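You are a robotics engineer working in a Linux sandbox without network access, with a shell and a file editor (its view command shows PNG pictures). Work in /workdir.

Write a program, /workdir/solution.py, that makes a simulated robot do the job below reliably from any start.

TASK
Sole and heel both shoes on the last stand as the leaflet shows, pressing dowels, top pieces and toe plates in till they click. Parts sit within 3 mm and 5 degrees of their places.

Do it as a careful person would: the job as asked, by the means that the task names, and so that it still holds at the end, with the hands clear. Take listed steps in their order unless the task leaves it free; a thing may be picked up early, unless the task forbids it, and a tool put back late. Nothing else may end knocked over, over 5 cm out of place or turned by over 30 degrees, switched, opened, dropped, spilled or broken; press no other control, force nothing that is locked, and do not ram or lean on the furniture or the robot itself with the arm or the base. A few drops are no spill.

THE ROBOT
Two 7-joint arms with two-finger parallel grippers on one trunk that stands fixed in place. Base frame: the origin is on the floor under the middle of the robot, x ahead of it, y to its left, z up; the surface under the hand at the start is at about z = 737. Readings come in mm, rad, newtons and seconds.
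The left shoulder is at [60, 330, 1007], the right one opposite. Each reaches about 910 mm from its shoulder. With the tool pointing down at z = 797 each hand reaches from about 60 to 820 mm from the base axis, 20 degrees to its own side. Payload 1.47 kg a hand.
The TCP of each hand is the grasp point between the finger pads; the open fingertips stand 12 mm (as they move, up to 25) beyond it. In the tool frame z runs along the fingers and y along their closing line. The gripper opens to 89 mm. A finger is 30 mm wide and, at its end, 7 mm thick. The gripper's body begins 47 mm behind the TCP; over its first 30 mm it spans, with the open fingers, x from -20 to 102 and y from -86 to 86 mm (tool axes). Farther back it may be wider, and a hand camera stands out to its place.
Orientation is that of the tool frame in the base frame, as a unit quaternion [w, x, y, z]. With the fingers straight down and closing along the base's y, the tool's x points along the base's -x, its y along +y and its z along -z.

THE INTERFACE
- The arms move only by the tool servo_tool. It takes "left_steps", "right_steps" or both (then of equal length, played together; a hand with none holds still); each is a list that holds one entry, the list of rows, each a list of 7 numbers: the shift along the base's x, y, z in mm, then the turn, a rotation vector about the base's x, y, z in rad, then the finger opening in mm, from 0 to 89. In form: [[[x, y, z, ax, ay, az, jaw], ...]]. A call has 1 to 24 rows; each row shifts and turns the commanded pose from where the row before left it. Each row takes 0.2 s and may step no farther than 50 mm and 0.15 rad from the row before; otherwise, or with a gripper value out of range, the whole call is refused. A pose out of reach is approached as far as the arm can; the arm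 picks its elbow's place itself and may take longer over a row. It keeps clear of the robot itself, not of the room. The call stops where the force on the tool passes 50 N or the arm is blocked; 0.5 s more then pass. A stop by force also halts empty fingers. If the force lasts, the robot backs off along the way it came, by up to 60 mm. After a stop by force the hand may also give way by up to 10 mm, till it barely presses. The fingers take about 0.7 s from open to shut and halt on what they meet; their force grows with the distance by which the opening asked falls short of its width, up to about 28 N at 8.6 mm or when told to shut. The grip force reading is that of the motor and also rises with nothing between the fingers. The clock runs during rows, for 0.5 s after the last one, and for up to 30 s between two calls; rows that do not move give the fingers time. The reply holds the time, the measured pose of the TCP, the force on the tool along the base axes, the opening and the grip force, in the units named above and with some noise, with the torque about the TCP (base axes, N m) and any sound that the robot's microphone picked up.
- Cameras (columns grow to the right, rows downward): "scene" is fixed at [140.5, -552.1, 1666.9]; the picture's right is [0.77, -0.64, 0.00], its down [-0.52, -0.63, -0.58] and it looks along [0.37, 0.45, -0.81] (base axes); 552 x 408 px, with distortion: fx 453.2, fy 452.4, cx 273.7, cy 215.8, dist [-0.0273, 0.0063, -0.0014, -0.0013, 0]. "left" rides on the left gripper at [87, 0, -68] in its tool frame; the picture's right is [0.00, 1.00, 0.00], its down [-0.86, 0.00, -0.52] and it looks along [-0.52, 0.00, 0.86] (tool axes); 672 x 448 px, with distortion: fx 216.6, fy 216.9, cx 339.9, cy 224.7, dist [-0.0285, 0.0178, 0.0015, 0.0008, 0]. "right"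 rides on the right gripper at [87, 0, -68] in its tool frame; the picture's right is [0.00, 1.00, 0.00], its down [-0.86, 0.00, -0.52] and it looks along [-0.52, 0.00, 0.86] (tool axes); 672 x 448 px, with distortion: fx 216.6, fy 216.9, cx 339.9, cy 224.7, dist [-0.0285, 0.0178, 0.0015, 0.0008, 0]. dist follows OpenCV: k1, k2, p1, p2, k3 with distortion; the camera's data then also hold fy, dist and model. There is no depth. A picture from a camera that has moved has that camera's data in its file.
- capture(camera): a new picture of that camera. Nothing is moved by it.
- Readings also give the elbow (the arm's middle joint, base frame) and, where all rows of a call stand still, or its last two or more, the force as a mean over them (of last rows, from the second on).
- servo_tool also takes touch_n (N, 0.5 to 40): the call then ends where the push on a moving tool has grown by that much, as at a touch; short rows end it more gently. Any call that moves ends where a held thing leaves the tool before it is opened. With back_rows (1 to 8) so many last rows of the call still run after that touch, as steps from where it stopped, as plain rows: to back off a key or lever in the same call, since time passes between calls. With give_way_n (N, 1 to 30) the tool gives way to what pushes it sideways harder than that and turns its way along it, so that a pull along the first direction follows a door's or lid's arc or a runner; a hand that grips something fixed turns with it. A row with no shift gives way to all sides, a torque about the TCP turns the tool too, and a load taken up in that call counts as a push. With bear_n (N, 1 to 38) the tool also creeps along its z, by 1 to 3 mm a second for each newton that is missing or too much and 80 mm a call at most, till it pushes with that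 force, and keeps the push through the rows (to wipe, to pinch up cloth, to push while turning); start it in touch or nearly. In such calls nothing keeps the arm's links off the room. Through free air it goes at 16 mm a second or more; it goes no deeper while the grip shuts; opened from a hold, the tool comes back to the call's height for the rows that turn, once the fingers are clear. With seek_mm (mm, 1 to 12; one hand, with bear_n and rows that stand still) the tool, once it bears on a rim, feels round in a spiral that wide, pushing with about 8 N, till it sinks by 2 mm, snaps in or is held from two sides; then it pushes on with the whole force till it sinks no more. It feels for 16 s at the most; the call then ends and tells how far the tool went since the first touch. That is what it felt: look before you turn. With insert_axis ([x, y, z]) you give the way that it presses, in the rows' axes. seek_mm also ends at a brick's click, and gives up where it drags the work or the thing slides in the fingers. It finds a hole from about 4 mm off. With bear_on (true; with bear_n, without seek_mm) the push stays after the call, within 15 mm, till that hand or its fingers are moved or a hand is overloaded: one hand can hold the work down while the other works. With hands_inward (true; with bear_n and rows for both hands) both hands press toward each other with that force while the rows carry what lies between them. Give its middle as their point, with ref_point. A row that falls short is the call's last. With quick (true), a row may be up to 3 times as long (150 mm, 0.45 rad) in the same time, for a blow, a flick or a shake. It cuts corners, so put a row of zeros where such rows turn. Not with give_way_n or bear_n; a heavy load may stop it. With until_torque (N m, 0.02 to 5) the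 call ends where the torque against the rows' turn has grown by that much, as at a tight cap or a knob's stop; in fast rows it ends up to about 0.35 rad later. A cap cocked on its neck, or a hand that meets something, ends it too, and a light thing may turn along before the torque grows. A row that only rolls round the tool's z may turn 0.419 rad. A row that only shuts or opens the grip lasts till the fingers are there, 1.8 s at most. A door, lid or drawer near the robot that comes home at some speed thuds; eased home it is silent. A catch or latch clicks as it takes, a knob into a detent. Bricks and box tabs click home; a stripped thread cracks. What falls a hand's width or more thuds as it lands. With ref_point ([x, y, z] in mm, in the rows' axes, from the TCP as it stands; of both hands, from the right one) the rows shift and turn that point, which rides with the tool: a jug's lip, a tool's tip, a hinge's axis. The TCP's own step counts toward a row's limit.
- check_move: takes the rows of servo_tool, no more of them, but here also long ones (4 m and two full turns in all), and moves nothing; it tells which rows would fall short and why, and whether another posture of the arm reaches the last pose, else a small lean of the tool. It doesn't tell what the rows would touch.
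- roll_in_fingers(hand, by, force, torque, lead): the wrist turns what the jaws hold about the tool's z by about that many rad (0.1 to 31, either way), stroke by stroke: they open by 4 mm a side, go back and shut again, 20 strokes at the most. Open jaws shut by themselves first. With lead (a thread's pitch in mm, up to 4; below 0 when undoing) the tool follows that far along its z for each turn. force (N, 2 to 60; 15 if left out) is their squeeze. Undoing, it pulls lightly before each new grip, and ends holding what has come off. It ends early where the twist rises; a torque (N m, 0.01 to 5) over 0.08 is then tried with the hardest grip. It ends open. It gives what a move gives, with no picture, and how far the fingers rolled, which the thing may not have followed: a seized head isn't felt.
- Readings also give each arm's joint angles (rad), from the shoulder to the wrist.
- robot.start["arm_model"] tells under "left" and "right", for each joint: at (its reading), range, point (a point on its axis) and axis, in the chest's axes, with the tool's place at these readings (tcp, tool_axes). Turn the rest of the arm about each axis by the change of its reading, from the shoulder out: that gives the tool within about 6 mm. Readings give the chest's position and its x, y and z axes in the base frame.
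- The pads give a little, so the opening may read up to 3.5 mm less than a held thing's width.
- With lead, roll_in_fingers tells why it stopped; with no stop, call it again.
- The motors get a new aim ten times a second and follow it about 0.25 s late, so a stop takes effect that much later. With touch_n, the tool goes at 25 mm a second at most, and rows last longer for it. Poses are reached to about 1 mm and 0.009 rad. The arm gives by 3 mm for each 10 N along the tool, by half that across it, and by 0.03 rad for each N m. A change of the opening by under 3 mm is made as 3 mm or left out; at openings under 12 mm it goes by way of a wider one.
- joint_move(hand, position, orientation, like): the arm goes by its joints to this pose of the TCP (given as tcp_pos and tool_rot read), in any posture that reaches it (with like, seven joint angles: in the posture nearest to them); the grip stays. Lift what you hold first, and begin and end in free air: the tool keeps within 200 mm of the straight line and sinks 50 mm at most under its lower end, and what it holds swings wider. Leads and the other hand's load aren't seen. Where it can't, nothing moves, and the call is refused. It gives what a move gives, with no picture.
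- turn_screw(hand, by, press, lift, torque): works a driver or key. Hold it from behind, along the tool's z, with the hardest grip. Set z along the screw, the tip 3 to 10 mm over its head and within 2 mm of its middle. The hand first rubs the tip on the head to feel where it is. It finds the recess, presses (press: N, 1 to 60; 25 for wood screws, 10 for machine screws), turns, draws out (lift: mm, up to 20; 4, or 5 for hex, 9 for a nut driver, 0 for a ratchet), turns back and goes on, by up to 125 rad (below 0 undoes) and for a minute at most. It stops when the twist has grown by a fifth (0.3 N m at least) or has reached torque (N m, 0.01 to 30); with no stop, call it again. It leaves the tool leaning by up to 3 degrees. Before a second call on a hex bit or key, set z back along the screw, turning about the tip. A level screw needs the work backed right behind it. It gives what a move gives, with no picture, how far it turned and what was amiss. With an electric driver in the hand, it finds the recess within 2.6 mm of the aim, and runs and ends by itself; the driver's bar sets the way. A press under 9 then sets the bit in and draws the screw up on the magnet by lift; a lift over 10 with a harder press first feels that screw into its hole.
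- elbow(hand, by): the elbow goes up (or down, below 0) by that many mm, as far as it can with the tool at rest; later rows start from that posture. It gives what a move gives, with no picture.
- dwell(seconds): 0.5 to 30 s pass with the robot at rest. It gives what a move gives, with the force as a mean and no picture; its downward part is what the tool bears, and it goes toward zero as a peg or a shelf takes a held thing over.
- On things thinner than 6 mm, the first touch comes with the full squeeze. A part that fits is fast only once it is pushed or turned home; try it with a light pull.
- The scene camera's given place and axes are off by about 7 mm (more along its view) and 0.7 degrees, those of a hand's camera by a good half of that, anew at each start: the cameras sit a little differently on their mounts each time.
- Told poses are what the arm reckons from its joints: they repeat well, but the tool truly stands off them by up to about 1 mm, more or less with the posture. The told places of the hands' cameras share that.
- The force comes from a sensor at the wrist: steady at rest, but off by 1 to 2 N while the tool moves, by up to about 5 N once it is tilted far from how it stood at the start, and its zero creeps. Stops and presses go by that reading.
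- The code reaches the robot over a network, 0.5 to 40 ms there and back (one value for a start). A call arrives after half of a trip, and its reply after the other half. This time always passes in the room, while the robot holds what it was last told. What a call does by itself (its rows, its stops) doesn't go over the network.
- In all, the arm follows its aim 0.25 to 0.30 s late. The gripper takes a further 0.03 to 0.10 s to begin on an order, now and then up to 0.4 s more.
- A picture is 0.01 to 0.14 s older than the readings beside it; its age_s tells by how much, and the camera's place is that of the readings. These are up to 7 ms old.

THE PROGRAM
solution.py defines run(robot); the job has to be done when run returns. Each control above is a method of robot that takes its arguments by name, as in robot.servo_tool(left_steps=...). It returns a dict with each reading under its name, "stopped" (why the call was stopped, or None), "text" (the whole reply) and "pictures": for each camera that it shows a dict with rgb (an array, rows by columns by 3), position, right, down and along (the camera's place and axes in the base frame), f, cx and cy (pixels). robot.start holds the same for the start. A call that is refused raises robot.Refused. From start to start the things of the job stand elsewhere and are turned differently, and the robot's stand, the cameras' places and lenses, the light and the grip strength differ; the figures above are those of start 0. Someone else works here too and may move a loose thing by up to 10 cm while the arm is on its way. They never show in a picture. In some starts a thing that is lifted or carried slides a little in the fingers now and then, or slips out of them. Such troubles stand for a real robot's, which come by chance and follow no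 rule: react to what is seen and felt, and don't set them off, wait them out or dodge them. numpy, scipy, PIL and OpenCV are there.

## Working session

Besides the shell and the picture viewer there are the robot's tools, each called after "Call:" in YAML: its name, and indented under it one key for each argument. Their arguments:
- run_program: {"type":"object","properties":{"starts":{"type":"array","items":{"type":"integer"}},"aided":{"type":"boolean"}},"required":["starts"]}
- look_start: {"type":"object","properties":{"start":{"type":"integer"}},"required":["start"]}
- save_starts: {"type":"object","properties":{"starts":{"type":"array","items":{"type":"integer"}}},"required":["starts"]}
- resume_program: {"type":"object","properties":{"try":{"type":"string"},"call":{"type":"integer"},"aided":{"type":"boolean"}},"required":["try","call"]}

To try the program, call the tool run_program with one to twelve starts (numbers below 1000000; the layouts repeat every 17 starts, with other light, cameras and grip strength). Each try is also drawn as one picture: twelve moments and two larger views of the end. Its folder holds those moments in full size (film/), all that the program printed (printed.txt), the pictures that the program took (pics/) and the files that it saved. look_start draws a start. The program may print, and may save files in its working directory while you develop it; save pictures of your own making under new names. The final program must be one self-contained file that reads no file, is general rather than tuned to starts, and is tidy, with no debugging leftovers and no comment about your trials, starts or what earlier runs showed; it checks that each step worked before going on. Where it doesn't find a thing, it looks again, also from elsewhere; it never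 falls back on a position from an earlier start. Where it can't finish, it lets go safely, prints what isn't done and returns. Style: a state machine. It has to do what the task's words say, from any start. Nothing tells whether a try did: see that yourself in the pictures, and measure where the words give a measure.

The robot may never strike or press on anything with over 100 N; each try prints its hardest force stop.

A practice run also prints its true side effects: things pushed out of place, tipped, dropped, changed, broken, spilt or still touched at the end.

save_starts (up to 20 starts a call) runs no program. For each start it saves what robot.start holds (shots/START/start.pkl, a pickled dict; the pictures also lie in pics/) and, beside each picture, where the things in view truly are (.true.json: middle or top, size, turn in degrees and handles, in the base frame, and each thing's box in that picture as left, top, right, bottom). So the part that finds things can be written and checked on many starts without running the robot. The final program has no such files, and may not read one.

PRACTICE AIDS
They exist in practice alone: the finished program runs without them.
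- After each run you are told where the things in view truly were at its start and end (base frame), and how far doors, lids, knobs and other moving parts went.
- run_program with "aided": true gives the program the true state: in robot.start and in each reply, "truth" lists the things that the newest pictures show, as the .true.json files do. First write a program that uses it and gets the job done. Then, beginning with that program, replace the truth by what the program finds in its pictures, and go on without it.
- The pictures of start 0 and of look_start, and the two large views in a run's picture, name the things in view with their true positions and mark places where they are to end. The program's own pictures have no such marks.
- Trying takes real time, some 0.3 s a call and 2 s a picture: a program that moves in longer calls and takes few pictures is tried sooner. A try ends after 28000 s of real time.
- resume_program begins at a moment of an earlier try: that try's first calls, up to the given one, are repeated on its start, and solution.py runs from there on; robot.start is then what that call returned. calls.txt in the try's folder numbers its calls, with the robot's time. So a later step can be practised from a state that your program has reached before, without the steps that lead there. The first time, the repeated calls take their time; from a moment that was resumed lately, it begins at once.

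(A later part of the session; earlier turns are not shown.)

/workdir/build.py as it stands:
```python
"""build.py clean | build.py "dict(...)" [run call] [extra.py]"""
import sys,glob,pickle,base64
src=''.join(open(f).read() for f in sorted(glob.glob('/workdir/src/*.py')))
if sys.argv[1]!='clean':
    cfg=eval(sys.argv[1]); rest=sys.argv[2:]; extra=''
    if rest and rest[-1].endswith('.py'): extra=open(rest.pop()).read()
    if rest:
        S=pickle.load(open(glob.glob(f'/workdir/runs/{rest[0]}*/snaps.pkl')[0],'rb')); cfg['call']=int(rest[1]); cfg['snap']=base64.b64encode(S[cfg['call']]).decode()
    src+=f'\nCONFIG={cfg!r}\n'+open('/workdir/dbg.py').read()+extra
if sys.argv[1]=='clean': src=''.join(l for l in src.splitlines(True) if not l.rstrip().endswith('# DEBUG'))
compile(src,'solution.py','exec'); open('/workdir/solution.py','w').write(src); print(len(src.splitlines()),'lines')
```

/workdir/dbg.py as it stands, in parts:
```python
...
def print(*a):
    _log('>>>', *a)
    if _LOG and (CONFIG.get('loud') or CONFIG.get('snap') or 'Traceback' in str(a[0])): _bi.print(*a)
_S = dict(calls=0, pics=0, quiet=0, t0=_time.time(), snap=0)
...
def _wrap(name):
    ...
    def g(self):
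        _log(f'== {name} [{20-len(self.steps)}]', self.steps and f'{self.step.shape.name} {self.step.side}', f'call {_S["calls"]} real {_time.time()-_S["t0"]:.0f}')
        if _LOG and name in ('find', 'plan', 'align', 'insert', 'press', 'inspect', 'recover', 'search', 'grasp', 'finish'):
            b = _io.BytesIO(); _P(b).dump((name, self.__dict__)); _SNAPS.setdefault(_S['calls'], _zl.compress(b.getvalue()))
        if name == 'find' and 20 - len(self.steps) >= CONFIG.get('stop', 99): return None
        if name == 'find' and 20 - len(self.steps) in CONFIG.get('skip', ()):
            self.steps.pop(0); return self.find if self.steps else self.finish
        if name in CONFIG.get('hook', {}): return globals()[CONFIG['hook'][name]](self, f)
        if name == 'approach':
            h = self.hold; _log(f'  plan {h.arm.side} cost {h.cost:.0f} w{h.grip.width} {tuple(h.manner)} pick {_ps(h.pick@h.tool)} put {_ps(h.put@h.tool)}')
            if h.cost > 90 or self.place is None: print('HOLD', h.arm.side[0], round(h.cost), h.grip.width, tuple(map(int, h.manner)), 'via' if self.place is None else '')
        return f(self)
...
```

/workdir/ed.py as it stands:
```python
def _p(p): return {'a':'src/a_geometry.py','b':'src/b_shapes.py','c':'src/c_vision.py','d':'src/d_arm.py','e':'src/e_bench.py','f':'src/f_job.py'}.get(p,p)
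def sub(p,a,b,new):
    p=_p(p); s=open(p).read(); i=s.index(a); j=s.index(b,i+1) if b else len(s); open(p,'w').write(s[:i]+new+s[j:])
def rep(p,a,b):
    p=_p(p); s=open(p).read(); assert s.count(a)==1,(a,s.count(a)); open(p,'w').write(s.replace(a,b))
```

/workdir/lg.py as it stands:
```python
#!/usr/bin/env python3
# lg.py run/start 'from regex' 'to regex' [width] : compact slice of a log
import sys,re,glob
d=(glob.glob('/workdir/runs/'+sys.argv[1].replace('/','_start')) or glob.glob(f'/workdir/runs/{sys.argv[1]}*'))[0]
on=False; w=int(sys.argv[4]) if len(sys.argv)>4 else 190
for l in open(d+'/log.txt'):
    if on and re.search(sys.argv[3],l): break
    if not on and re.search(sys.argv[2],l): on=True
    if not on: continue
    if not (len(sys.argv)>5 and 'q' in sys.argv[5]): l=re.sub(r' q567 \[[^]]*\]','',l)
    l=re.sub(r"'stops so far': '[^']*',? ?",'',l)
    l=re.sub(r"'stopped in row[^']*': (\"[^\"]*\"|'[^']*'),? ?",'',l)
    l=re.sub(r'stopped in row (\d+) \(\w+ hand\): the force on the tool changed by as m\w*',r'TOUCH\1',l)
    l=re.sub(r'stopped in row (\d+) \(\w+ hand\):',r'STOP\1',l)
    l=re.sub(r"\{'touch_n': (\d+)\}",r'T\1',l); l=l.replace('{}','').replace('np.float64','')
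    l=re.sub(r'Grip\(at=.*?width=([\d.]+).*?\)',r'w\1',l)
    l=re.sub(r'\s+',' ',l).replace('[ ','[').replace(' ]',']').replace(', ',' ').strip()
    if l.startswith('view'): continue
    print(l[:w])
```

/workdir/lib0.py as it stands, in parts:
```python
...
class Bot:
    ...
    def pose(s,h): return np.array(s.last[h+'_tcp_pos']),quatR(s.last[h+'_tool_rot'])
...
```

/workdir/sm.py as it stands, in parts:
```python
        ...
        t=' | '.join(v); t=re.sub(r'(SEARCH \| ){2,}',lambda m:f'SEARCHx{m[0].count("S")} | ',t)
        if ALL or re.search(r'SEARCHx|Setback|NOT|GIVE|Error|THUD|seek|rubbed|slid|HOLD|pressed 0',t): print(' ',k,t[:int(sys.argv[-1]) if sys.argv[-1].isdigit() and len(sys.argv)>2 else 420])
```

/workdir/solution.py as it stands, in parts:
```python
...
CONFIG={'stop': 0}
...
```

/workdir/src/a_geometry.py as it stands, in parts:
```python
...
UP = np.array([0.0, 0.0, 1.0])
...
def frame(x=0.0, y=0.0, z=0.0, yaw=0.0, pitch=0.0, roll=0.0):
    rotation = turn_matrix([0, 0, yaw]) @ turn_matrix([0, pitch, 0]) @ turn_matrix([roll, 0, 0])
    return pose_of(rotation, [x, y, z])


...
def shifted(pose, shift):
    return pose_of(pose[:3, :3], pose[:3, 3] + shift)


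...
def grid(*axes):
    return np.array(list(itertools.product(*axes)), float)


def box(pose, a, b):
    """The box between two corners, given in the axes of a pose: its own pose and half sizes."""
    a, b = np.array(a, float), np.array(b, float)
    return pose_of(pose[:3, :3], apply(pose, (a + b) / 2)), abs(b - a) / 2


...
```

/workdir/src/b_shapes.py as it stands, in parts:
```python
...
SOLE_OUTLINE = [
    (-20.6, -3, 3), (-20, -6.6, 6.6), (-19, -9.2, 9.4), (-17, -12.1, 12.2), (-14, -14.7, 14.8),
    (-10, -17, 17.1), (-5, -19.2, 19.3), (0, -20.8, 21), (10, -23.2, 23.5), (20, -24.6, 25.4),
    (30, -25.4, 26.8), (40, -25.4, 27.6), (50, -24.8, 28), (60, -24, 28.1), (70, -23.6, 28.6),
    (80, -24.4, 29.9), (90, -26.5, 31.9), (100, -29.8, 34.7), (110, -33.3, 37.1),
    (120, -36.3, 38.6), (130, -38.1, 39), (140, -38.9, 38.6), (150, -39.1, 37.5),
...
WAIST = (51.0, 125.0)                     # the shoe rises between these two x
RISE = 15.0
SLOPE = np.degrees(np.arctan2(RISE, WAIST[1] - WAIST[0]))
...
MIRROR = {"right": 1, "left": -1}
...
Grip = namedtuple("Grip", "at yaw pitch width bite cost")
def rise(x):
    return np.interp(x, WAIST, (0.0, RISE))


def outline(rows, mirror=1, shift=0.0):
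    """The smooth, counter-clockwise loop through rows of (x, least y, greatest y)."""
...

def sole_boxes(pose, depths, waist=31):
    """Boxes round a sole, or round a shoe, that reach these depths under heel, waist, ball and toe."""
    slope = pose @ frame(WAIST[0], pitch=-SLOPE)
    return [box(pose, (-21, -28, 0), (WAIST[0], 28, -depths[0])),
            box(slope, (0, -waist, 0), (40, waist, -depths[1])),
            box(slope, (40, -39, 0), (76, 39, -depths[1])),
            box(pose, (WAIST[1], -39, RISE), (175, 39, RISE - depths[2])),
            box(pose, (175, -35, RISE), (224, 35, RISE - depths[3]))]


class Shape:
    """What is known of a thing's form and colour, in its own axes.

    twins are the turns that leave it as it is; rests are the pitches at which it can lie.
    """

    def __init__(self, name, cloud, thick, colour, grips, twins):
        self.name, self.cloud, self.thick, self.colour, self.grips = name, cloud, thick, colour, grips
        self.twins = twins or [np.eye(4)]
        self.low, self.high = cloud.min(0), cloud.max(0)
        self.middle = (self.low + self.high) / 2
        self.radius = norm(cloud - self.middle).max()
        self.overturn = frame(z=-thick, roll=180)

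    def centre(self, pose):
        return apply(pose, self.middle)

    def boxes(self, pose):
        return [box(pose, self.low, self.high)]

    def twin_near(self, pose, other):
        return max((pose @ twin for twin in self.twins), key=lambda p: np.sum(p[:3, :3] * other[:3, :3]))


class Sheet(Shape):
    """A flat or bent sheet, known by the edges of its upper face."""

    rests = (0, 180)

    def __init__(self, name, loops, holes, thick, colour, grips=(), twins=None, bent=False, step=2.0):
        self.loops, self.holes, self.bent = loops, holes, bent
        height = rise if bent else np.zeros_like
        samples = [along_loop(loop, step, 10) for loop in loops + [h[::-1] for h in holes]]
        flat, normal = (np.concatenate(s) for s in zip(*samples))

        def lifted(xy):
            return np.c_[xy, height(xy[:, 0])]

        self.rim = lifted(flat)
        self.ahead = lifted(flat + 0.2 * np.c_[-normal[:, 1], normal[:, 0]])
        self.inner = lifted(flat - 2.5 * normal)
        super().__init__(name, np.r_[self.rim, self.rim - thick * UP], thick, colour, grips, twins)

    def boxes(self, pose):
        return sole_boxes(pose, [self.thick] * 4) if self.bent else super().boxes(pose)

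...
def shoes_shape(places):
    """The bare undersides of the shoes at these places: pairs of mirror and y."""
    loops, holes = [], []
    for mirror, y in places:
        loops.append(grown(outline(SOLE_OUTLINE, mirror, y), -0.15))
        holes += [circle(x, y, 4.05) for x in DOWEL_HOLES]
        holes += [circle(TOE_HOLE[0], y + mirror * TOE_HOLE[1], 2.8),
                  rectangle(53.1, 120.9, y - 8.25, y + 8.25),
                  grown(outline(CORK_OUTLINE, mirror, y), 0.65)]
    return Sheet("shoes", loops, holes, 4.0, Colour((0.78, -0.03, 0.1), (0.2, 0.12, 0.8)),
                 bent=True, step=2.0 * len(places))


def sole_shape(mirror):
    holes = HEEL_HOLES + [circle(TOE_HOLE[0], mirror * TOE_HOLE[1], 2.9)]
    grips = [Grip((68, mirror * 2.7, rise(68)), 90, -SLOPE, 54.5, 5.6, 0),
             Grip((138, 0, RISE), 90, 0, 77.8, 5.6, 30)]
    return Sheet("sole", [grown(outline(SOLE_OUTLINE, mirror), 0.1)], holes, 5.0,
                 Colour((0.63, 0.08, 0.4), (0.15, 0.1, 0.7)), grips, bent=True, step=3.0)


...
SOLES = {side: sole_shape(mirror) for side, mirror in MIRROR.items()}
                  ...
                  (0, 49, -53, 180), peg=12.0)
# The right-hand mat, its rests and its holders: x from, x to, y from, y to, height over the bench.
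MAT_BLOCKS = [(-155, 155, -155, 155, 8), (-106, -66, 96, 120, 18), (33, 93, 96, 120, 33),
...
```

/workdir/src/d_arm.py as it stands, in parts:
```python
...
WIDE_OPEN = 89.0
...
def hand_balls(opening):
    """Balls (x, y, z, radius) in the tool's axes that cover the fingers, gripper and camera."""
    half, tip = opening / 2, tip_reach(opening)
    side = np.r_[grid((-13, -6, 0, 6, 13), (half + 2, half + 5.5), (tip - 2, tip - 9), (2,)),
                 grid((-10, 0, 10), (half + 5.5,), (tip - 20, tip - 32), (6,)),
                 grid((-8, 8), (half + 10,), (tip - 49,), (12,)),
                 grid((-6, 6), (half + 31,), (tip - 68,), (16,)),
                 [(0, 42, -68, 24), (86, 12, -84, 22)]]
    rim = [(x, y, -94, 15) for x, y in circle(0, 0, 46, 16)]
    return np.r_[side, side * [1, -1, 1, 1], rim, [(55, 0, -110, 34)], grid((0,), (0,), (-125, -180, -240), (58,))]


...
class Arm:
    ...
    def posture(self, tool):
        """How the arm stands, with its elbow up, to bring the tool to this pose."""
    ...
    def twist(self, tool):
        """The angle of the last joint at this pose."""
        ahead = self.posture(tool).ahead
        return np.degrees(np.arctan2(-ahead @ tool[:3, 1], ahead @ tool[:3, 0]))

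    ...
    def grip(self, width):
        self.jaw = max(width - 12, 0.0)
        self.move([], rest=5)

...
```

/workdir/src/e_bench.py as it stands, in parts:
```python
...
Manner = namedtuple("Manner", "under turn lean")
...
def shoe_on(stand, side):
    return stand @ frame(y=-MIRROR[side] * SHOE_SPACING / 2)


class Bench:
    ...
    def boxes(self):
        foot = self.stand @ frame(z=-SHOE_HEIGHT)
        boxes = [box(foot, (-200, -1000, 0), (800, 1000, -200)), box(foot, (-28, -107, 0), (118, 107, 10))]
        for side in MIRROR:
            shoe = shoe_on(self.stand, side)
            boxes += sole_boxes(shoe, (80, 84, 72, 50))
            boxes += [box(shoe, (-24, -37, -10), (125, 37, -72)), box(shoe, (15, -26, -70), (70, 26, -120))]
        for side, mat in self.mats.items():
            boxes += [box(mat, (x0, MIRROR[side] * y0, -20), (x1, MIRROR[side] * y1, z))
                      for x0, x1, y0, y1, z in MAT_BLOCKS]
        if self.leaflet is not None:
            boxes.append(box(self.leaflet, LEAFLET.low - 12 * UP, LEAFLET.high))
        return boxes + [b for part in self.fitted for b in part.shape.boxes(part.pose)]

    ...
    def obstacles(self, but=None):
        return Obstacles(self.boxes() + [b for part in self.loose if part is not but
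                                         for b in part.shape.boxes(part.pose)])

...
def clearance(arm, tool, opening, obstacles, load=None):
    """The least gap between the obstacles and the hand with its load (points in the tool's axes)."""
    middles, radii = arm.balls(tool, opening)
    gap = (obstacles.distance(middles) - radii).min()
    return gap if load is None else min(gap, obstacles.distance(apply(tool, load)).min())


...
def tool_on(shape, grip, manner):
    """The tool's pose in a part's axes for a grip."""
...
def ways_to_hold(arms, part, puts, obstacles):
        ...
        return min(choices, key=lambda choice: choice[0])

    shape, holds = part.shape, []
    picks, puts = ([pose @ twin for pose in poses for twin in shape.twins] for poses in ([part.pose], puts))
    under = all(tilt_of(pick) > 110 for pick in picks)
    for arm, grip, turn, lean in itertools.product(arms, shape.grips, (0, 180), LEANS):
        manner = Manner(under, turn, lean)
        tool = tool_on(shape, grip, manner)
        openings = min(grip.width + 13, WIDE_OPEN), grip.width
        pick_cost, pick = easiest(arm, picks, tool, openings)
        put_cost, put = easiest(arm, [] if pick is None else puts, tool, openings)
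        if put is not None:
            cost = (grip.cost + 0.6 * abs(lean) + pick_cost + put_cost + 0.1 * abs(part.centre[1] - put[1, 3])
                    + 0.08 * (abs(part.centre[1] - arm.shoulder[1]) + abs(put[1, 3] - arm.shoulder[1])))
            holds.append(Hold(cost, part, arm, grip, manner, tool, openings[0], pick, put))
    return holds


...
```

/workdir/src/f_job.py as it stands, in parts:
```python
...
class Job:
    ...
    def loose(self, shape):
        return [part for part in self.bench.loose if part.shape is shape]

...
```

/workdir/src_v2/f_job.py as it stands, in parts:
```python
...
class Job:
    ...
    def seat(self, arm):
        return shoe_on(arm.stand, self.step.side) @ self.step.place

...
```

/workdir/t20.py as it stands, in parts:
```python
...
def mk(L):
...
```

```bash
cd /workdir && python3 - <<'E'
from ed import *
sub('b','def sole_boxes(','class Shape:','''def sole_boxes(pose, mirror, depth):
    """Boxes round a sole, or round a shoe's welt, piece by piece from heel to toe."""
    loop, cuts, boxes = outline(SOLE_OUTLINE, mirror), (-21, WAIST[0], 88, 105, WAIST[1], 180, 224.4), []
    for a, b in zip(cuts, cuts[1:]):
        y = loop[(loop[:, 0] >= a) & (loop[:, 0] <= b), 1]
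        slope = np.degrees(np.arctan2(rise(b) - rise(a), b - a))
        boxes.append(box(pose @ frame(a, 0, rise(a), pitch=-slope), (0, y.min(), 0), (b - a, y.max(), -depth)))
    return boxes


''')
rep('b','''grips=(), twins=None, bent=False, step=2.0):
        self.loops, self.holes, self.bent = loops, holes, bent
''','''grips=(), twins=None, bent=0, step=2.0):
        self.loops, self.holes, self.bent = loops, holes, bent
''')
rep('b','''"""A flat or bent sheet, known by the edges of its upper face."""''','''"""A sheet, known by the edges of its upper face; bent is the mirror of the shoe that it follows."""''')
rep('b','sole_boxes(pose, [self.thick] * 4)','sole_boxes(pose, self.bent, self.thick)')
rep('b','bent=True, step=2.0 * len(places))','bent=places[0][0], step=2.0 * len(places))')
rep('b','grips, bent=True, step=3.0)','grips, bent=mirror, step=3.0)')
rep('b','''             Grip((138, 0, RISE), 90, 0, 77.8, 5.6, 30)]''','''             Grip((36, mirror * 1.0, 0), 90, 0, 53.0, 5.6, 25),
             Grip((138, 0, RISE), 90, 0, 77.8, 5.6, 30)]''')
rep('e','''            boxes += sole_boxes(shoe, (80, 84, 72, 50))
            boxes += [box(shoe, (-24, -37, -10), (125, 37, -72)), box(shoe, (15, -26, -70), (70, 26, -120))]
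''','''            boxes += sole_boxes(shoe, MIRROR[side], 32)
            boxes += [box(shoe, (x0, -y, -10), (x1, y, -depth)) for x0, x1, y, depth in SHOE_BLOCKS]
''')
rep('b','''# The right-hand mat, its rests''','''# A shoe's upper and its post: x from, x to, half the width, depth under the heel seat.
SHOE_BLOCKS = [(-22, 105, 26, 82), (105, 145, 28, 56), (145, 195, 26, 36), (15, 70, 24, 120)]
# The right-hand mat, its rests''')
rep('d','''grid((-6, 6), (half + 31,), (tip - 68,), (16,)),''','''grid((-5, 5), (half + 28,), (tip - 68, tip - 84), (13.5,)),''')
rep('e','''        openings = min(grip.width + 13, WIDE_OPEN), grip.width
''','''        openings = grip.width + (8 if shape in SOLES.values() else 13), grip.width
''')
E
python3 t20.py; cat > t21.py <<'E'
from t20 import *
job=mk(8); sh=SOLES['left']; p=job.loose(sh)[0]; O=job.bench.obstacles(p); arm=job.arms['left']
print(ps(job.bench.mats['left']))
for g in sh.grips:
  for skew in (-30,-20,-12,12,20,30):
    o=[]
    for lean in (-48,-32,-16,16,32,48):
        T=p.pose@tool_on(sh,g,Manner(False,skew,lean)); o.append(f'{arm.posture(T).stretch:.0f}/{clearance(arm,shifted(T,14*UP),g.width+20,O):.0f}')
    print(g.width,skew,*o)
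E
python3 t21.py
```

```text
>>> 0 [397.  38.] r grip@[  40. -115.] yaw1 r c66 w54.5 (0, 0, 8) | l grip@[336.  79.] yaw-180 l c64 w54.5 (0, 180, 0)
>>> 1 [317.  82.] r grip@[  43. -100.] yaw-1 r c108 w54.5 (0, 0, 8) | l grip@[332. -23.] yaw49 l c40 w54.5 (0, 0, 0)
>>> 2 [399. -46.] r grip@[  39. -165.] yaw7 r c52 w54.5 (0, 0, 16) | l grip@[ 96. 152.] yaw9 l c64 w54.5 (0, 0, 8)
>>> 3 [400.  12.] r grip@[  73. -121.] yaw1 r c56 w54.5 (0, 0, 8) | l grip@[161. 149.] yaw13 l c54 w54.5 (0, 0, 8)
>>> 4 [405. -30.] r grip@[  60. -108.] yaw-8 r c59 w54.5 (0, 0, 16) | l grip@[ 64. 121.] yaw-19 l c64 w54.5 (0, 0, 8)
>>> 5 [456. -17.] r grip@[  38. -116.] yaw5 r c55 w54.5 (0, 0, 8) | l grip@[327. 113.] yaw-179 l c84 w54.5 (0, 180, -16)
>>> 6 [545. 106.] r grip@[  62. -116.] yaw-4 r c71 w54.5 (0, 0, 8) | l grip@[ 74. 118.] yaw4 l c37 w54.5 (0, 0, 8)
>>> 7 [355.   6.] r grip@[  48. -125.] yaw-3 r c61 w54.5 (0, 0, 16) | l grip@[121. 104.] yaw-7 l c87 w53.0 (0, 0, 0)
>>> 8 [507.  68.] r grip@[  77. -153.] yaw-7 r c66 w54.5 (0, 0, 8) | l grip@[285.  16.] yaw72 NONE
>>> 9 [473.  52.] r grip@[  60. -105.] yaw-3 r c81 w54.5 (0, 0, 8) | l grip@[120. 112.] yaw-19 l c48 w54.5 (0, 0, 8)
>>> 10 [526.  81.] r grip@[  51. -120.] yaw1 r c67 w54.5 (0, 0, 8) | l grip@[114. 139.] yaw9 l c42 w54.5 (0, 0, 8)
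>>> 11 [338. -27.] r grip@[  58. -121.] yaw1 r c55 w54.5 (0, 0, 16) | l grip@[172. 110.] yaw-8 l c100 w53.0 (0, 0, 0)
>>> 12 [ 379. -113.] r grip@[  36. -151.] yaw2 r c41 w54.5 (0, 0, 16) | l grip@[ 87. 131.] yaw-2 l c73 w54.5 (0, 0, 8)
>>> 13 [432.  18.] r grip@[  50. -107.] yaw2 r c67 w54.5 (0, 0, 8) | l grip@[ 71. 102.] yaw-1 l c80 w54.5 (0, 0, 8)
>>> 14 [483.  50.] r grip@[   5. -134.] yaw4 r c62 w54.5 (0, 0, 8) | l grip@[ 43. 117.] yaw-2 l c46 w54.5 (0, 0, 8)
>>> 15 [376.  95.] r grip@[  59. -105.] yaw0 r c85 w54.5 (0, 0, 8) | l grip@[114. 120.] yaw0 l c43 w54.5 (0, 0, 8)
>>> 16 [344. -79.] r grip@[  73. -117.] yaw-0 r c46 w54.5 (0, 0, 16) | l grip@[250.  -2.] yaw-15 r c86 w77.8 (0, 0, 0)
>>> [573.35 366.12 739.  ] yaw 15.0 tilt 0.0
>>> 54.5 -30 614/-50 622/-43 641/-19 703/17 744/18 786/18
>>> 54.5 -20 640/-51 642/-31 651/-15 693/12 723/19 757/18
>>> 54.5 -12 664/-52 658/-22 660/-12 684/3 705/20 731/19
>>> 54.5 12 743/-14 713/-4 688/-9 656/-12 650/-3 653/19
>>> 54.5 20 767/5 731/-1 697/-8 648/-11 634/-8 630/13
>>> 54.5 30 796/17 751/2 707/-7 637/-9 614/-10 604/3
>>> 53.0 -30 607/-40 616/-35 637/-23 703/11 745/18 789/2
>>> 53.0 -20 634/-52 636/-28 648/-19 693/-1 725/18 760/1
>>> 53.0 -12 657/-53 653/-20 656/-17 684/-7 707/11 735/1
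>>> 53.0 12 736/-14 707/-11 684/-14 656/-12 652/-5 656/-5
>>> 53.0 20 761/-3 725/-3 693/-14 647/-12 636/-9 633/-6
>>> 53.0 30 790/7 746/6 703/-13 637/-14 617/-16 607/-6
>>> 77.8 -30 594/-42 608/-14 636/20 715/21 763/20 812/4
>>> 77.8 -20 617/-30 626/-8 646/21 706/20 745/19 785/3
>>> 77.8 -12 638/-19 642/-1 654/21 697/20 728/20 762/3
>>> 77.8 12 713/-4 694/8 680/26 671/23 675/22 685/3
>>> 77.8 20 739/-3 712/1 689/19 662/25 657/26 660/3
>>> 77.8 30 770/8 733/5 700/10 651/27 637/26 632/2
```

```bash
cd /workdir && python3 - <<'E'
from ed import *
sub('b','''    grips = [Grip((68, mirror''','''    return Sheet("sole"''','''    waist = (68, mirror * 2.7, rise(68))
    grips = [Grip(waist, 90, -SLOPE, 54.5, 5.6, 0), Grip((36, mirror * 1.0, 0), 90, 0, 53.0, 5.6, 25),
             Grip((138, 0, RISE), 90, 0, 77.8, 5.6, 30),
             Grip(waist, 68, -SLOPE, 62.0, 5.6, 90), Grip(waist, 112, -SLOPE, 62.0, 5.6, 90)]
''')
E
python3 t20.py | sed -n '9p'; cat >> t21.py <<'E'
print('put')
put=shoe_on(job.bench.stand,'left')@frame(z=11)
for g in sh.grips[3:]:
  for turn in (0,180):
    o=[]
    for lean in (-56,-48,-40,-32,32,40,48,56):
        t=tool_on(sh,g,Manner(False,turn,lean)); o.append(f'{lean}:'+','.join(f'{arm.posture(T).stretch:.0f}/{arm.twist(T):.0f}/{clearance(arm,shifted(T,2.5*UP),g.width+8,O):.0f}' for T in (p.pose@t,put@t)))
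    print(g.yaw,turn,*o)
E
python3 t21.py | tail -4
```

```text
>>> 8 [507.  68.] r grip@[  77. -153.] yaw-7 r c66 w54.5 (0, 0, 8) | l grip@[285.  16.] yaw72 l c191 w62.0 (0, 0, 40)
>>> 68 0 -56:637/-114/-61,344/-166/10 -48:635/-109/-63,371/-160/11 -40:635/-103/-43,385/-158/11 -32:638/-96/-34,330/-155/11 32:727/-59/5,583/-7/10 40:744/-58/5,619/-7/10 48:762/-56/5,652/-7/10 56:780/-55/-5,684/-7/-1
>>> 68 180 -56:780/125/5,684/173/10 -48:762/124/5,652/173/10 -40:744/122/5,619/173/10 -32:727/121/5,583/173/10 32:638/84/-34,330/25/11 40:635/77/-43,385/22/11 48:635/71/-63,371/20/10 56:637/66/-61,344/14/5
>>> 112 0 -56:792/-128/-4,382/-146/10 -48:773/-128/5,385/-138/11 -40:754/-127/5,390/-128/11 -32:734/-126/5,395/-115/11 32:630/-89/0,541/-34/10 40:626/-81/5,568/-32/10 48:625/-73/4,593/-32/10 56:626/-66/-13,618/-33/-2
>>> 112 180 -56:626/114/5,618/147/10 -48:625/107/5,593/148/10 -40:626/99/5,568/148/10 -32:630/91/0,541/146/10 32:734/54/5,395/65/11 40:754/53/3,390/52/11 48:773/52/-14,385/42/11 56:792/52/-31,382/34/7
```

```bash
cd /workdir && python3 - <<'E'
from ed import *
rep('dbg.py',"        if name == 'find' and 20 - len(self.steps) >= CONFIG.get('stop', 99): return None","        if name == 'find' and (20 - len(self.steps) >= CONFIG.get('stop', 99) or _S['calls'] > CONFIG.get('cap', 850)): return None")
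rep('sm.py',"seek|rubbed|slid|HOLD|pressed 0","seek [^89]|rubbed|slid \\[[^\\]]*[2-9]\\.|HOLD . (1[3-9]|[2-9]\\d)\\d|via|pressed 0")
E
python3 build.py "dict()"
```

```text
1795 lines
```

Call:
run_program:
  starts: [4,8,9,11,13,14,16,18,24]

```text
start 4: the program ran to its end; ended at 194 s after 82 calls; force stops 0; side effects: none; picture: runs/021_start4/film.png
truly, at the start (base frame, mm): steel shank middle [409.0, -442.0, 750.0], turned -7.0 degrees; cork filler middle [484.0, -387.0, 750.0], turned -7.0 degrees; leather sole middle [503.0, -201.0, 758.0], turned -7.0 degrees; dark heel lift middle [391.0, -289.0, 751.0], turned -7.0 degrees; pale heel lift middle [590.0, -312.0, 751.0], turned -7.0 degrees; dark heel lift middle [490.0, -301.0, 751.0], turned -7.0 degrees; steel shank middle [511.0, 400.0, 750.0], turned -18.0 degrees; cork filler middle [556.0, 320.0, 750.0], turned -18.0 degrees; leather sole middle [497.0, 142.0, 758.0], turned -18.0 degrees; dark heel lift middle [431.0, 268.0, 751.0], turned -18.0 degrees; pale heel lift middle [621.0, 208.0, 751.0], turned -18.0 degrees; dark heel lift middle [526.0, 238.0, 751.0], turned -18.0 degrees; heel dowel middle [501.0, -451.0, 759.0], turned -7.0 degrees; heel dowel middle [546.0, -456.0, 759.0], turned -7.0 degrees; rubber top piece middle [381.0, -376.0, 752.0], turned -7.0 degrees; toe plate middle [423.0, -528.0, 738.0], turned -116.0 degrees
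truly, at the end (base frame, mm): steel shank middle [409.0, -442.0, 750.0], turned -7.0 degrees; cork filler middle [484.0, -387.0, 750.0], turned -7.0 degrees; leather sole middle [503.0, -201.0, 758.0], turned -7.0 degrees; dark heel lift middle [391.0, -289.0, 751.0], turned -7.0 degrees; pale heel lift middle [590.0, -312.0, 751.0], turned -7.0 degrees; dark heel lift middle [490.0, -301.0, 751.0], turned -7.0 degrees; steel shank middle [511.0, 400.0, 750.0], turned -18.0 degrees; leather sole middle [497.0, 142.0, 758.0], turned -18.0 degrees; dark heel lift middle [431.0, 268.0, 751.0], turned -18.0 degrees; pale heel lift middle [621.0, 208.0, 751.0], turned -18.0 degrees; dark heel lift middle [526.0, 238.0, 751.0], turned -18.0 degrees; heel dowel middle [501.0, -451.0, 759.0], turned -7.0 degrees; heel dowel middle [546.0, -456.0, 759.0], turned -7.0 degrees; rubber top piece middle [381.0, -376.0, 752.0], turned -7.0 degrees; toe plate middle [423.0, -528.0, 738.0], turned -116.0 degrees; heel dowel middle [641.0, 357.0, 759.0], turned -18.0 degrees

start 8: the program ran to its end; ended at 180 s after 73 calls; force stops 0; side effects: none; picture: runs/021_start8/film.png
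truly, at the start (base frame, mm): steel shank middle [563.0, -386.0, 759.0], turned -2.0 degrees; cork filler middle [633.0, -326.0, 759.0], turned -2.0 degrees; leather sole middle [637.0, -139.0, 767.0], turned -2.0 degrees; dark heel lift middle [533.0, -235.0, 760.0], turned -2.0 degrees; pale heel lift middle [732.0, -242.0, 760.0], turned -2.0 degrees; dark heel lift middle [632.0, -239.0, 760.0], turned -2.0 degrees; steel shank middle [473.0, 486.0, 759.0], turned 15.0 degrees; cork filler middle [555.0, 443.0, 759.0], turned 15.0 degrees; leather sole middle [792.0, 203.0, 745.0], turned 77.0 degrees; dark heel lift middle [478.0, 332.0, 760.0], turned 15.0 degrees; pale heel lift middle [671.0, 384.0, 760.0], turned 15.0 degrees; dark heel lift middle [574.0, 358.0, 760.0], turned 15.0 degrees; heel dowel middle [656.0, -388.0, 768.0], turned -2.0 degrees; heel dowel middle [701.0, -389.0, 768.0], turned -2.0 degrees; rubber top piece middle [529.0, -323.0, 762.0], turned -2.0 degrees; toe plate middle [769.0, -348.0, 756.0], turned -140.0 degrees
truly, at the end (base frame, mm): steel shank middle [563.0, -386.0, 759.0], turned -2.0 degrees; cork filler middle [633.0, -326.0, 759.0], turned -2.0 degrees; leather sole middle [637.0, -139.0, 767.0], turned -2.0 degrees; dark heel lift middle [533.0, -235.0, 760.0], turned -2.0 degrees; pale heel lift middle [732.0, -242.0, 760.0], turned -2.0 degrees; dark heel lift middle [632.0, -239.0, 760.0], turned -2.0 degrees; steel shank middle [473.0, 486.0, 759.0], turned 15.0 degrees; cork filler middle [555.0, 443.0, 759.0], turned 15.0 degrees; leather sole middle [792.0, 203.0, 745.0], turned 77.0 degrees; dark heel lift middle [478.0, 332.0, 760.0], turned 15.0 degrees; pale heel lift middle [671.0, 384.0,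 760.0], turned 15.0 degrees; dark heel lift middle [574.0, 358.0, 760.0], turned 15.0 degrees; heel dowel middle [656.0, -388.0, 768.0], turned -2.0 degrees; heel dowel middle [701.0, -389.0, 768.0], turned -2.0 degrees; rubber top piece middle [529.0, -323.0, 762.0], turned -2.0 degrees; toe plate middle [769.0, -348.0, 756.0], turned -140.0 degrees

start 9: the program ran to its end; ended at 179 s after 74 calls; force stops 0; side effects: none; picture: runs/021_start9/film.png
truly, at the start (base frame, mm): steel shank middle [457.0, -362.0, 762.0], turned -7.0 degrees; cork filler middle [532.0, -308.0, 762.0], turned -7.0 degrees; leather sole middle [553.0, -122.0, 770.0], turned -7.0 degrees; dark heel lift middle [440.0, -209.0, 763.0], turned -7.0 degrees; pale heel lift middle [638.0, -234.0, 763.0], turned -7.0 degrees; dark heel lift middle [539.0, -221.0, 763.0], turned -7.0 degrees; steel shank middle [675.0, 456.0, 762.0], turned -23.0 degrees; cork filler middle [712.0, 372.0, 762.0], turned -23.0 degrees; leather sole middle [637.0, 201.0, 770.0], turned -23.0 degrees; dark heel lift middle [583.0, 332.0, 763.0], turned -23.0 degrees; pale heel lift middle [767.0, 254.0, 763.0], turned -23.0 degrees; dark heel lift middle [675.0, 293.0, 763.0], turned -23.0 degrees; heel dowel middle [549.0, -372.0, 771.0], turned -7.0 degrees; heel dowel middle [594.0, -377.0, 771.0], turned -7.0 degrees; rubber top piece middle [429.0, -296.0, 765.0], turned -7.0 degrees; toe plate middle [546.0, -466.0, 750.0], turned -5.0 degrees
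truly, at the end (base frame, mm): steel shank middle [457.0, -362.0, 762.0], turned -7.0 degrees; cork filler middle [532.0, -308.0, 762.0], turned -7.0 degrees; leather sole middle [553.0, -122.0, 770.0], turned -7.0 degrees; dark heel lift middle [440.0, -209.0, 763.0], turned -7.0 degrees; pale heel lift middle [638.0, -234.0, 763.0], turned -7.0 degrees; dark heel lift middle [539.0, -221.0, 763.0], turned -7.0 degrees; steel shank middle [675.0, 456.0, 762.0], turned -23.0 degrees; cork filler middle [712.0, 372.0, 762.0], turned -23.0 degrees; leather sole middle [637.0, 201.0, 770.0], turned -23.0 degrees; dark heel lift middle [583.0, 332.0, 763.0], turned -23.0 degrees; pale heel lift middle [767.0, 254.0, 763.0], turned -23.0 degrees; dark heel lift middle [675.0, 293.0, 763.0], turned -23.0 degrees; heel dowel middle [549.0, -372.0, 771.0], turned -7.0 degrees; heel dowel middle [594.0, -377.0, 771.0], turned -7.0 degrees; rubber top piece middle [429.0, -296.0, 765.0], turned -7.0 degrees; toe plate middle [546.0, -466.0, 750.0], turned -5.0 degrees

start 11: the program ran to its end; ended at 206 s after 82 calls; force stops 0; side effects: none; picture: runs/021_start11/film.png
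truly, at the start (base frame, mm): steel shank middle [347.0, -461.0, 756.0], turned -2.0 degrees; cork filler middle [416.0, -400.0, 756.0], turned -2.0 degrees; leather sole middle [419.0, -213.0, 764.0], turned -2.0 degrees; dark heel lift middle [315.0, -310.0, 757.0], turned -2.0 degrees; pale heel lift middle [515.0, -316.0, 757.0], turned -2.0 degrees; dark heel lift middle [415.0, -313.0, 757.0], turned -2.0 degrees; steel shank middle [537.0, 383.0, 756.0], turned -11.0 degrees; cork filler middle [591.0, 309.0, 756.0], turned -11.0 degrees; leather sole middle [553.0, 126.0, 764.0], turned -11.0 degrees; dark heel lift middle [473.0, 243.0, 757.0], turned -11.0 degrees; pale heel lift middle [669.0, 205.0, 757.0], turned -11.0 degrees; dark heel lift middle [571.0, 224.0, 757.0], turned -11.0 degrees; heel dowel middle [439.0, -462.0, 765.0], turned -2.0 degrees; heel dowel middle [484.0, -463.0, 765.0], turned -2.0 degrees; rubber top piece middle [312.0, -398.0, 758.0], turned -2.0 degrees; toe plate middle [580.0, -249.0, 744.0], turned 140.0 degrees
truly, at the end (base frame, mm): steel shank middle [347.0, -461.0, 756.0], turned -2.0 degrees; cork filler middle [416.0, -400.0, 756.0], turned -2.0 degrees; leather sole middle [419.0, -213.0, 764.0], turned -2.0 degrees; dark heel lift middle [315.0, -310.0, 757.0], turned -2.0 degrees; pale heel lift middle [515.0, -316.0, 757.0], turned -2.0 degrees; dark heel lift middle [415.0, -313.0, 757.0], turned -2.0 degrees; steel shank middle [537.0, 383.0, 756.0], turned -11.0 degrees; cork filler middle [591.0, 309.0, 756.0], turned -11.0 degrees; leather sole middle [553.0, 126.0, 764.0], turned -11.0 degrees; dark heel lift middle [473.0, 243.0, 757.0], turned -11.0 degrees; pale heel lift middle [669.0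, 205.0, 757.0], turned -11.0 degrees; dark heel lift middle [571.0, 224.0, 757.0], turned -11.0 degrees; heel dowel middle [439.0, -462.0, 765.0], turned -2.0 degrees; heel dowel middle [484.0, -463.0, 765.0], turned -2.0 degrees; rubber top piece middle [312.0, -398.0, 758.0], turned -2.0 degrees; toe plate middle [580.0, -249.0, 744.0], turned 140.0 degrees

start 13: the program ran to its end; ended at 182 s after 73 calls; force stops 0; side effects: none; picture: runs/021_start13/film.png
truly, at the start (base frame, mm): steel shank middle [462.0, -400.0, 768.0], turned 2.0 degrees; cork filler middle [527.0, -334.0, 768.0], turned 2.0 degrees; leather sole middle [517.0, -147.0, 776.0], turned 2.0 degrees; dark heel lift middle [420.0, -251.0, 769.0], turned 2.0 degrees; pale heel lift middle [620.0, -243.0, 769.0], turned 2.0 degrees; dark heel lift middle [520.0, -247.0, 769.0], turned 2.0 degrees; steel shank middle [475.0, 431.0, 768.0], turned -1.0 degrees; cork filler middle [542.0, 367.0, 768.0], turned -1.0 degrees; leather sole middle [536.0, 180.0, 776.0], turned -1.0 degrees; dark heel lift middle [436.0, 282.0, 769.0], turned -1.0 degrees; pale heel lift middle [636.0, 278.0, 769.0], turned -1.0 degrees; dark heel lift middle [536.0, 280.0, 769.0], turned -1.0 degrees; heel dowel middle [554.0, -394.0, 777.0], turned 2.0 degrees; heel dowel middle [599.0, -392.0, 777.0], turned 2.0 degrees; rubber top piece middle [423.0, -339.0, 770.0], turned 2.0 degrees; toe plate middle [567.0, -466.0, 756.0], turned 97.0 degrees
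truly, at the end (base frame, mm): steel shank middle [462.0, -400.0, 768.0], turned 2.0 degrees; cork filler middle [527.0, -334.0, 768.0], turned 2.0 degrees; leather sole middle [517.0, -147.0, 776.0], turned 2.0 degrees; dark heel lift middle [420.0, -251.0, 769.0], turned 2.0 degrees; pale heel lift middle [620.0, -243.0, 769.0], turned 2.0 degrees; dark heel lift middle [520.0, -247.0, 769.0], turned 2.0 degrees; steel shank middle [475.0, 431.0, 768.0], turned -1.0 degrees; cork filler middle [542.0, 367.0, 768.0], turned -1.0 degrees; leather sole middle [536.0, 180.0, 776.0], turned -1.0 degrees; dark heel lift middle [436.0, 282.0, 769.0], turned -1.0 degrees; pale heel lift middle [636.0, 278.0, 769.0], turned -1.0 degrees; dark heel lift middle [536.0, 280.0, 769.0], turned -1.0 degrees; rubber top piece middle [423.0, -339.0, 770.0], turned 2.0 degrees; toe plate middle [567.0, -466.0, 756.0], turned 97.0 degrees; rubber top piece middle [438.0, 370.0, 770.0], turned -1.0 degrees; toe plate middle [536.0, 494.0, 756.0], turned 156.0 degrees

start 14: the program ran to its end; ended at 174 s after 73 calls; force stops 0; side effects: none; picture: runs/021_start14/film.png
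truly, at the start (base frame, mm): steel shank middle [493.0, -388.0, 751.0], turned -6.0 degrees; cork filler middle [567.0, -333.0, 751.0], turned -6.0 degrees; leather sole middle [502.0, -145.0, 754.0], turned -2.0 degrees; dark heel lift middle [473.0, -235.0, 752.0], turned -6.0 degrees; pale heel lift middle [672.0, -257.0, 752.0], turned -6.0 degrees; dark heel lift middle [573.0, -246.0, 752.0], turned -6.0 degrees; steel shank middle [550.0, 473.0, 751.0], turned -8.0 degrees; cork filler middle [607.0, 401.0, 751.0], turned -8.0 degrees; leather sole middle [578.0, 216.0, 759.0], turned -8.0 degrees; dark heel lift middle [492.0, 330.0, 752.0], turned -8.0 degrees; pale heel lift middle [690.0, 301.0, 752.0], turned -8.0 degrees; dark heel lift middle [591.0, 315.0, 752.0], turned -8.0 degrees; heel dowel middle [585.0, -396.0, 760.0], turned -6.0 degrees; heel dowel middle [630.0, -401.0, 760.0], turned -6.0 degrees; rubber top piece middle [464.0, -323.0, 753.0], turned -6.0 degrees; toe plate middle [557.0, -454.0, 739.0], turned -11.0 degrees
truly, at the end (base frame, mm): steel shank middle [493.0, -388.0, 751.0], turned -6.0 degrees; cork filler middle [567.0, -333.0, 751.0], turned -6.0 degrees; leather sole middle [502.0, -145.0, 754.0], turned -2.0 degrees; dark heel lift middle [473.0, -235.0, 752.0], turned -6.0 degrees; pale heel lift middle [672.0, -257.0, 752.0], turned -6.0 degrees; dark heel lift middle [573.0, -246.0, 752.0], turned -6.0 degrees; cork filler middle [607.0, 401.0, 751.0], turned -8.0 degrees; leather sole middle [578.0, 216.0, 759.0], turned -8.0 degrees; dark heel lift middle [492.0, 330.0, 752.0], turned -8.0 degrees; pale heel lift middle [690.0, 301.0, 752.0], turned -8.0 degrees; dark heel lift middle [591.0, 315.0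, 752.0], turned -8.0 degrees; heel dowel middle [585.0, -396.0, 760.0], turned -6.0 degrees; heel dowel middle [630.0, -401.0, 760.0], turned -6.0 degrees; rubber top piece middle [464.0, -323.0, 753.0], turned -6.0 degrees; toe plate middle [557.0, -454.0, 739.0], turned -11.0 degrees; heel dowel middle [641.0, 458.0, 760.0], turned -8.0 degrees

start 16: the program ran to its end; ended at 105 s after 56 calls; force stops 0; side effects: none; picture: runs/021_start16/film.png
truly, at the start (base frame, mm): steel shank middle [377.0, -506.0, 760.0], turned -1.0 degrees; cork filler middle [446.0, -445.0, 760.0], turned -1.0 degrees; leather sole middle [448.0, -258.0, 769.0], turned -1.0 degrees; dark heel lift middle [345.0, -356.0, 762.0], turned -1.0 degrees; pale heel lift middle [545.0, -361.0, 762.0], turned -1.0 degrees; dark heel lift middle [445.0, -358.0, 762.0], turned -1.0 degrees; steel shank middle [484.0, 384.0, 760.0], turned -12.0 degrees; cork filler middle [537.0, 309.0, 760.0], turned -12.0 degrees; leather sole middle [628.0, -34.0, 746.0], turned -16.0 degrees; dark heel lift middle [419.0, 245.0, 762.0], turned -12.0 degrees; pale heel lift middle [615.0, 205.0, 762.0], turned -12.0 degrees; dark heel lift middle [517.0, 225.0, 762.0], turned -12.0 degrees; heel dowel middle [470.0, -507.0, 770.0], turned -1.0 degrees; heel dowel middle [515.0, -508.0, 770.0], turned -1.0 degrees; rubber top piece middle [343.0, -444.0, 763.0], turned -1.0 degrees; toe plate middle [329.0, -582.0, 749.0], turned -113.0 degrees
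truly, at the end (base frame, mm): steel shank middle [377.0, -506.0, 760.0], turned -1.0 degrees; cork filler middle [446.0, -445.0, 760.0], turned -1.0 degrees; leather sole middle [448.0, -258.0, 769.0], turned -1.0 degrees; dark heel lift middle [345.0, -356.0, 762.0], turned -1.0 degrees; pale heel lift middle [545.0, -361.0, 762.0], turned -1.0 degrees; dark heel lift middle [445.0, -358.0, 762.0], turned -1.0 degrees; steel shank middle [484.0, 384.0, 760.0], turned -12.0 degrees; cork filler middle [537.0, 309.0, 760.0], turned -12.0 degrees; leather sole middle [628.0, -34.0, 746.0], turned -16.0 degrees; dark heel lift middle [419.0, 245.0, 762.0], turned -12.0 degrees; pale heel lift middle [615.0, 205.0, 762.0], turned -12.0 degrees; dark heel lift middle [517.0, 225.0, 762.0], turned -12.0 degrees; heel dowel middle [470.0, -507.0, 770.0], turned -1.0 degrees; heel dowel middle [515.0, -508.0, 770.0], turned -1.0 degrees; rubber top piece middle [343.0, -444.0, 763.0], turned -1.0 degrees; toe plate middle [329.0, -582.0, 749.0], turned -113.0 degrees

start 18: the program ran to its end; ended at 191 s after 74 calls; force stops 0; side effects: none; picture: runs/021_start18/film.png
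truly, at the start (base frame, mm): steel shank middle [345.0, -327.0, 755.0], turned 2.0 degrees; cork filler middle [410.0, -261.0, 755.0], turned 2.0 degrees; leather sole middle [402.0, -75.0, 764.0], turned 2.0 degrees; dark heel lift middle [304.0, -178.0, 757.0], turned 2.0 degrees; pale heel lift middle [504.0, -172.0, 757.0], turned 2.0 degrees; dark heel lift middle [404.0, -175.0, 757.0], turned 2.0 degrees; steel shank middle [390.0, 509.0, 755.0], turned 4.0 degrees; cork filler middle [461.0, 451.0, 755.0], turned 4.0 degrees; leather sole middle [668.0, 162.0, 741.0], turned 52.0 degrees; dark heel lift middle [364.0, 357.0, 757.0], turned 4.0 degrees; pale heel lift middle [563.0, 371.0, 757.0], turned 4.0 degrees; dark heel lift middle [464.0, 364.0, 757.0], turned 4.0 degrees; heel dowel middle [437.0, -322.0, 765.0], turned 2.0 degrees; heel dowel middle [482.0, -320.0, 765.0], turned 2.0 degrees; rubber top piece middle [307.0, -266.0, 758.0], turned 2.0 degrees; toe plate middle [361.0, -417.0, 744.0], turned -152.0 degrees
truly, at the end (base frame, mm): steel shank middle [345.0, -327.0, 755.0], turned 2.0 degrees; cork filler middle [410.0, -261.0, 755.0], turned 2.0 degrees; leather sole middle [402.0, -75.0, 764.0], turned 2.0 degrees; dark heel lift middle [304.0, -178.0, 757.0], turned 2.0 degrees; pale heel lift middle [504.0, -172.0, 757.0], turned 2.0 degrees; dark heel lift middle [404.0, -175.0, 757.0], turned 2.0 degrees; steel shank middle [390.0, 509.0, 755.0], turned 4.0 degrees; cork filler middle [461.0, 451.0, 755.0], turned 4.0 degrees; leather sole middle [668.0, 162.0, 741.0], turned 52.0 degrees; dark heel lift middle [364.0, 357.0, 757.0], turned 4.0 degrees; pale heel lift middle [563.0, 371.0, 757.0], turned 4.0 degrees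; dark heel lift middle [464.0, 364.0, 757.0], turned 4.0 degrees; heel dowel middle [437.0, -322.0, 765.0], turned 2.0 degrees; heel dowel middle [482.0, -320.0, 765.0], turned 2.0 degrees; rubber top piece middle [307.0, -266.0, 758.0], turned 2.0 degrees; toe plate middle [361.0, -417.0, 744.0], turned -152.0 degrees

start 24: the program ran to its end; ended at 203 s after 82 calls; force stops 0; side effects: none; picture: runs/021_start24/film.png
truly, at the start (base frame, mm): steel shank middle [382.0, -426.0, 757.0], turned 0.0 degrees; cork filler middle [449.0, -363.0, 757.0], turned 0.0 degrees; leather sole middle [446.0, -176.0, 765.0], turned 0.0 degrees; dark heel lift middle [346.0, -276.0, 758.0], turned 0.0 degrees; pale heel lift middle [546.0, -275.0, 758.0], turned 0.0 degrees; dark heel lift middle [446.0, -276.0, 758.0], turned 0.0 degrees; steel shank middle [454.0, 428.0, 757.0], turned -4.0 degrees; cork filler middle [517.0, 361.0, 757.0], turned -4.0 degrees; leather sole middle [502.0, 174.0, 765.0], turned -4.0 degrees; dark heel lift middle [408.0, 281.0, 758.0], turned -4.0 degrees; pale heel lift middle [607.0, 268.0, 758.0], turned -4.0 degrees; dark heel lift middle [508.0, 274.0, 758.0], turned -4.0 degrees; heel dowel middle [475.0, -424.0, 766.0], turned 0.0 degrees; heel dowel middle [520.0, -423.0, 766.0], turned 0.0 degrees; rubber top piece middle [346.0, -364.0, 760.0], turned 0.0 degrees; toe plate middle [608.0, -221.0, 745.0], turned 23.0 degrees
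truly, at the end (base frame, mm): steel shank middle [382.0, -426.0, 757.0], turned 0.0 degrees; cork filler middle [449.0, -363.0, 757.0], turned 0.0 degrees; leather sole middle [446.0, -176.0, 765.0], turned 0.0 degrees; dark heel lift middle [346.0, -276.0, 758.0], turned 0.0 degrees; pale heel lift middle [546.0, -275.0, 758.0], turned 0.0 degrees; dark heel lift middle [446.0, -276.0, 758.0], turned 0.0 degrees; steel shank middle [454.0, 428.0, 757.0], turned -4.0 degrees; cork filler middle [517.0, 361.0, 757.0], turned -4.0 degrees; leather sole middle [502.0, 174.0, 765.0], turned -4.0 degrees; dark heel lift middle [408.0, 281.0, 758.0], turned -4.0 degrees; pale heel lift middle [607.0, 268.0, 758.0], turned -4.0 degrees; dark heel lift middle [508.0, 274.0, 758.0], turned -4.0 degrees; heel dowel middle [475.0, -424.0, 766.0], turned 0.0 degrees; heel dowel middle [520.0, -423.0, 766.0], turned 0.0 degrees; rubber top piece middle [346.0, -364.0, 760.0], turned 0.0 degrees; toe plate middle [608.0, -221.0, 745.0], turned 23.0 degrees
```

```bash
cd /workdir; ./sm.py 021 150 | head -6; ./lg.py 021/8 'find_stand' 'Setback' 160 | grep -E "fit|calib|T3|TOUCH" | tail -8
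```

```text
# 021_start4 L4 calls 82 pics 11 real 106 steps 0
  0 shank R #0: | Setback: the arm does not get there | Setback: the arm does not get there | Setback: the arm does not get there | Setback: the arm does 
# 021_start8 L8 calls 73 pics 11 real 99 steps 0
  0 shank R #0: | Setback: the arm does not get there | Setback: the arm does not get there | Setback: the arm does not get there | Setback: the arm does 
# 021_start9 L9 calls 74 pics 11 real 99 steps 0
  0 shank R #0: | Setback: the arm does not get there | Setback: the arm does not get there | Setback: the arm does not get there | Setback: the arm does 
fit shoes v[1] q0.88 s0.72 [504.89 62.02 867.01] yaw 5.3 tilt 0.0 d [-0.72 0.13 7.46] [0.02 -0.03 -0.68]
fit shoes v[1] q0.88 s0.72 [504.91 62.01 866.99] yaw 5.3 tilt 0.0 d [-25.67 -3.44 7.46] [0.02 -0.03 -0.68]
fit shoes v[2] q0.91 s0.59 [509.86 71.42 858.52] yaw 5.1 tilt 0.2 d [0.69 2.09 -0.74] [0.02 -0.19 -6.86]
fit shoes v[2] q0.91 s0.59 [510. 71.53 858.36] yaw 5.2 tilt 0.2 d [-24.13 -1.35 -0.91] [0.04 -0.18 -6.85]
== calibrate [0] shank right call 2 real 1
```

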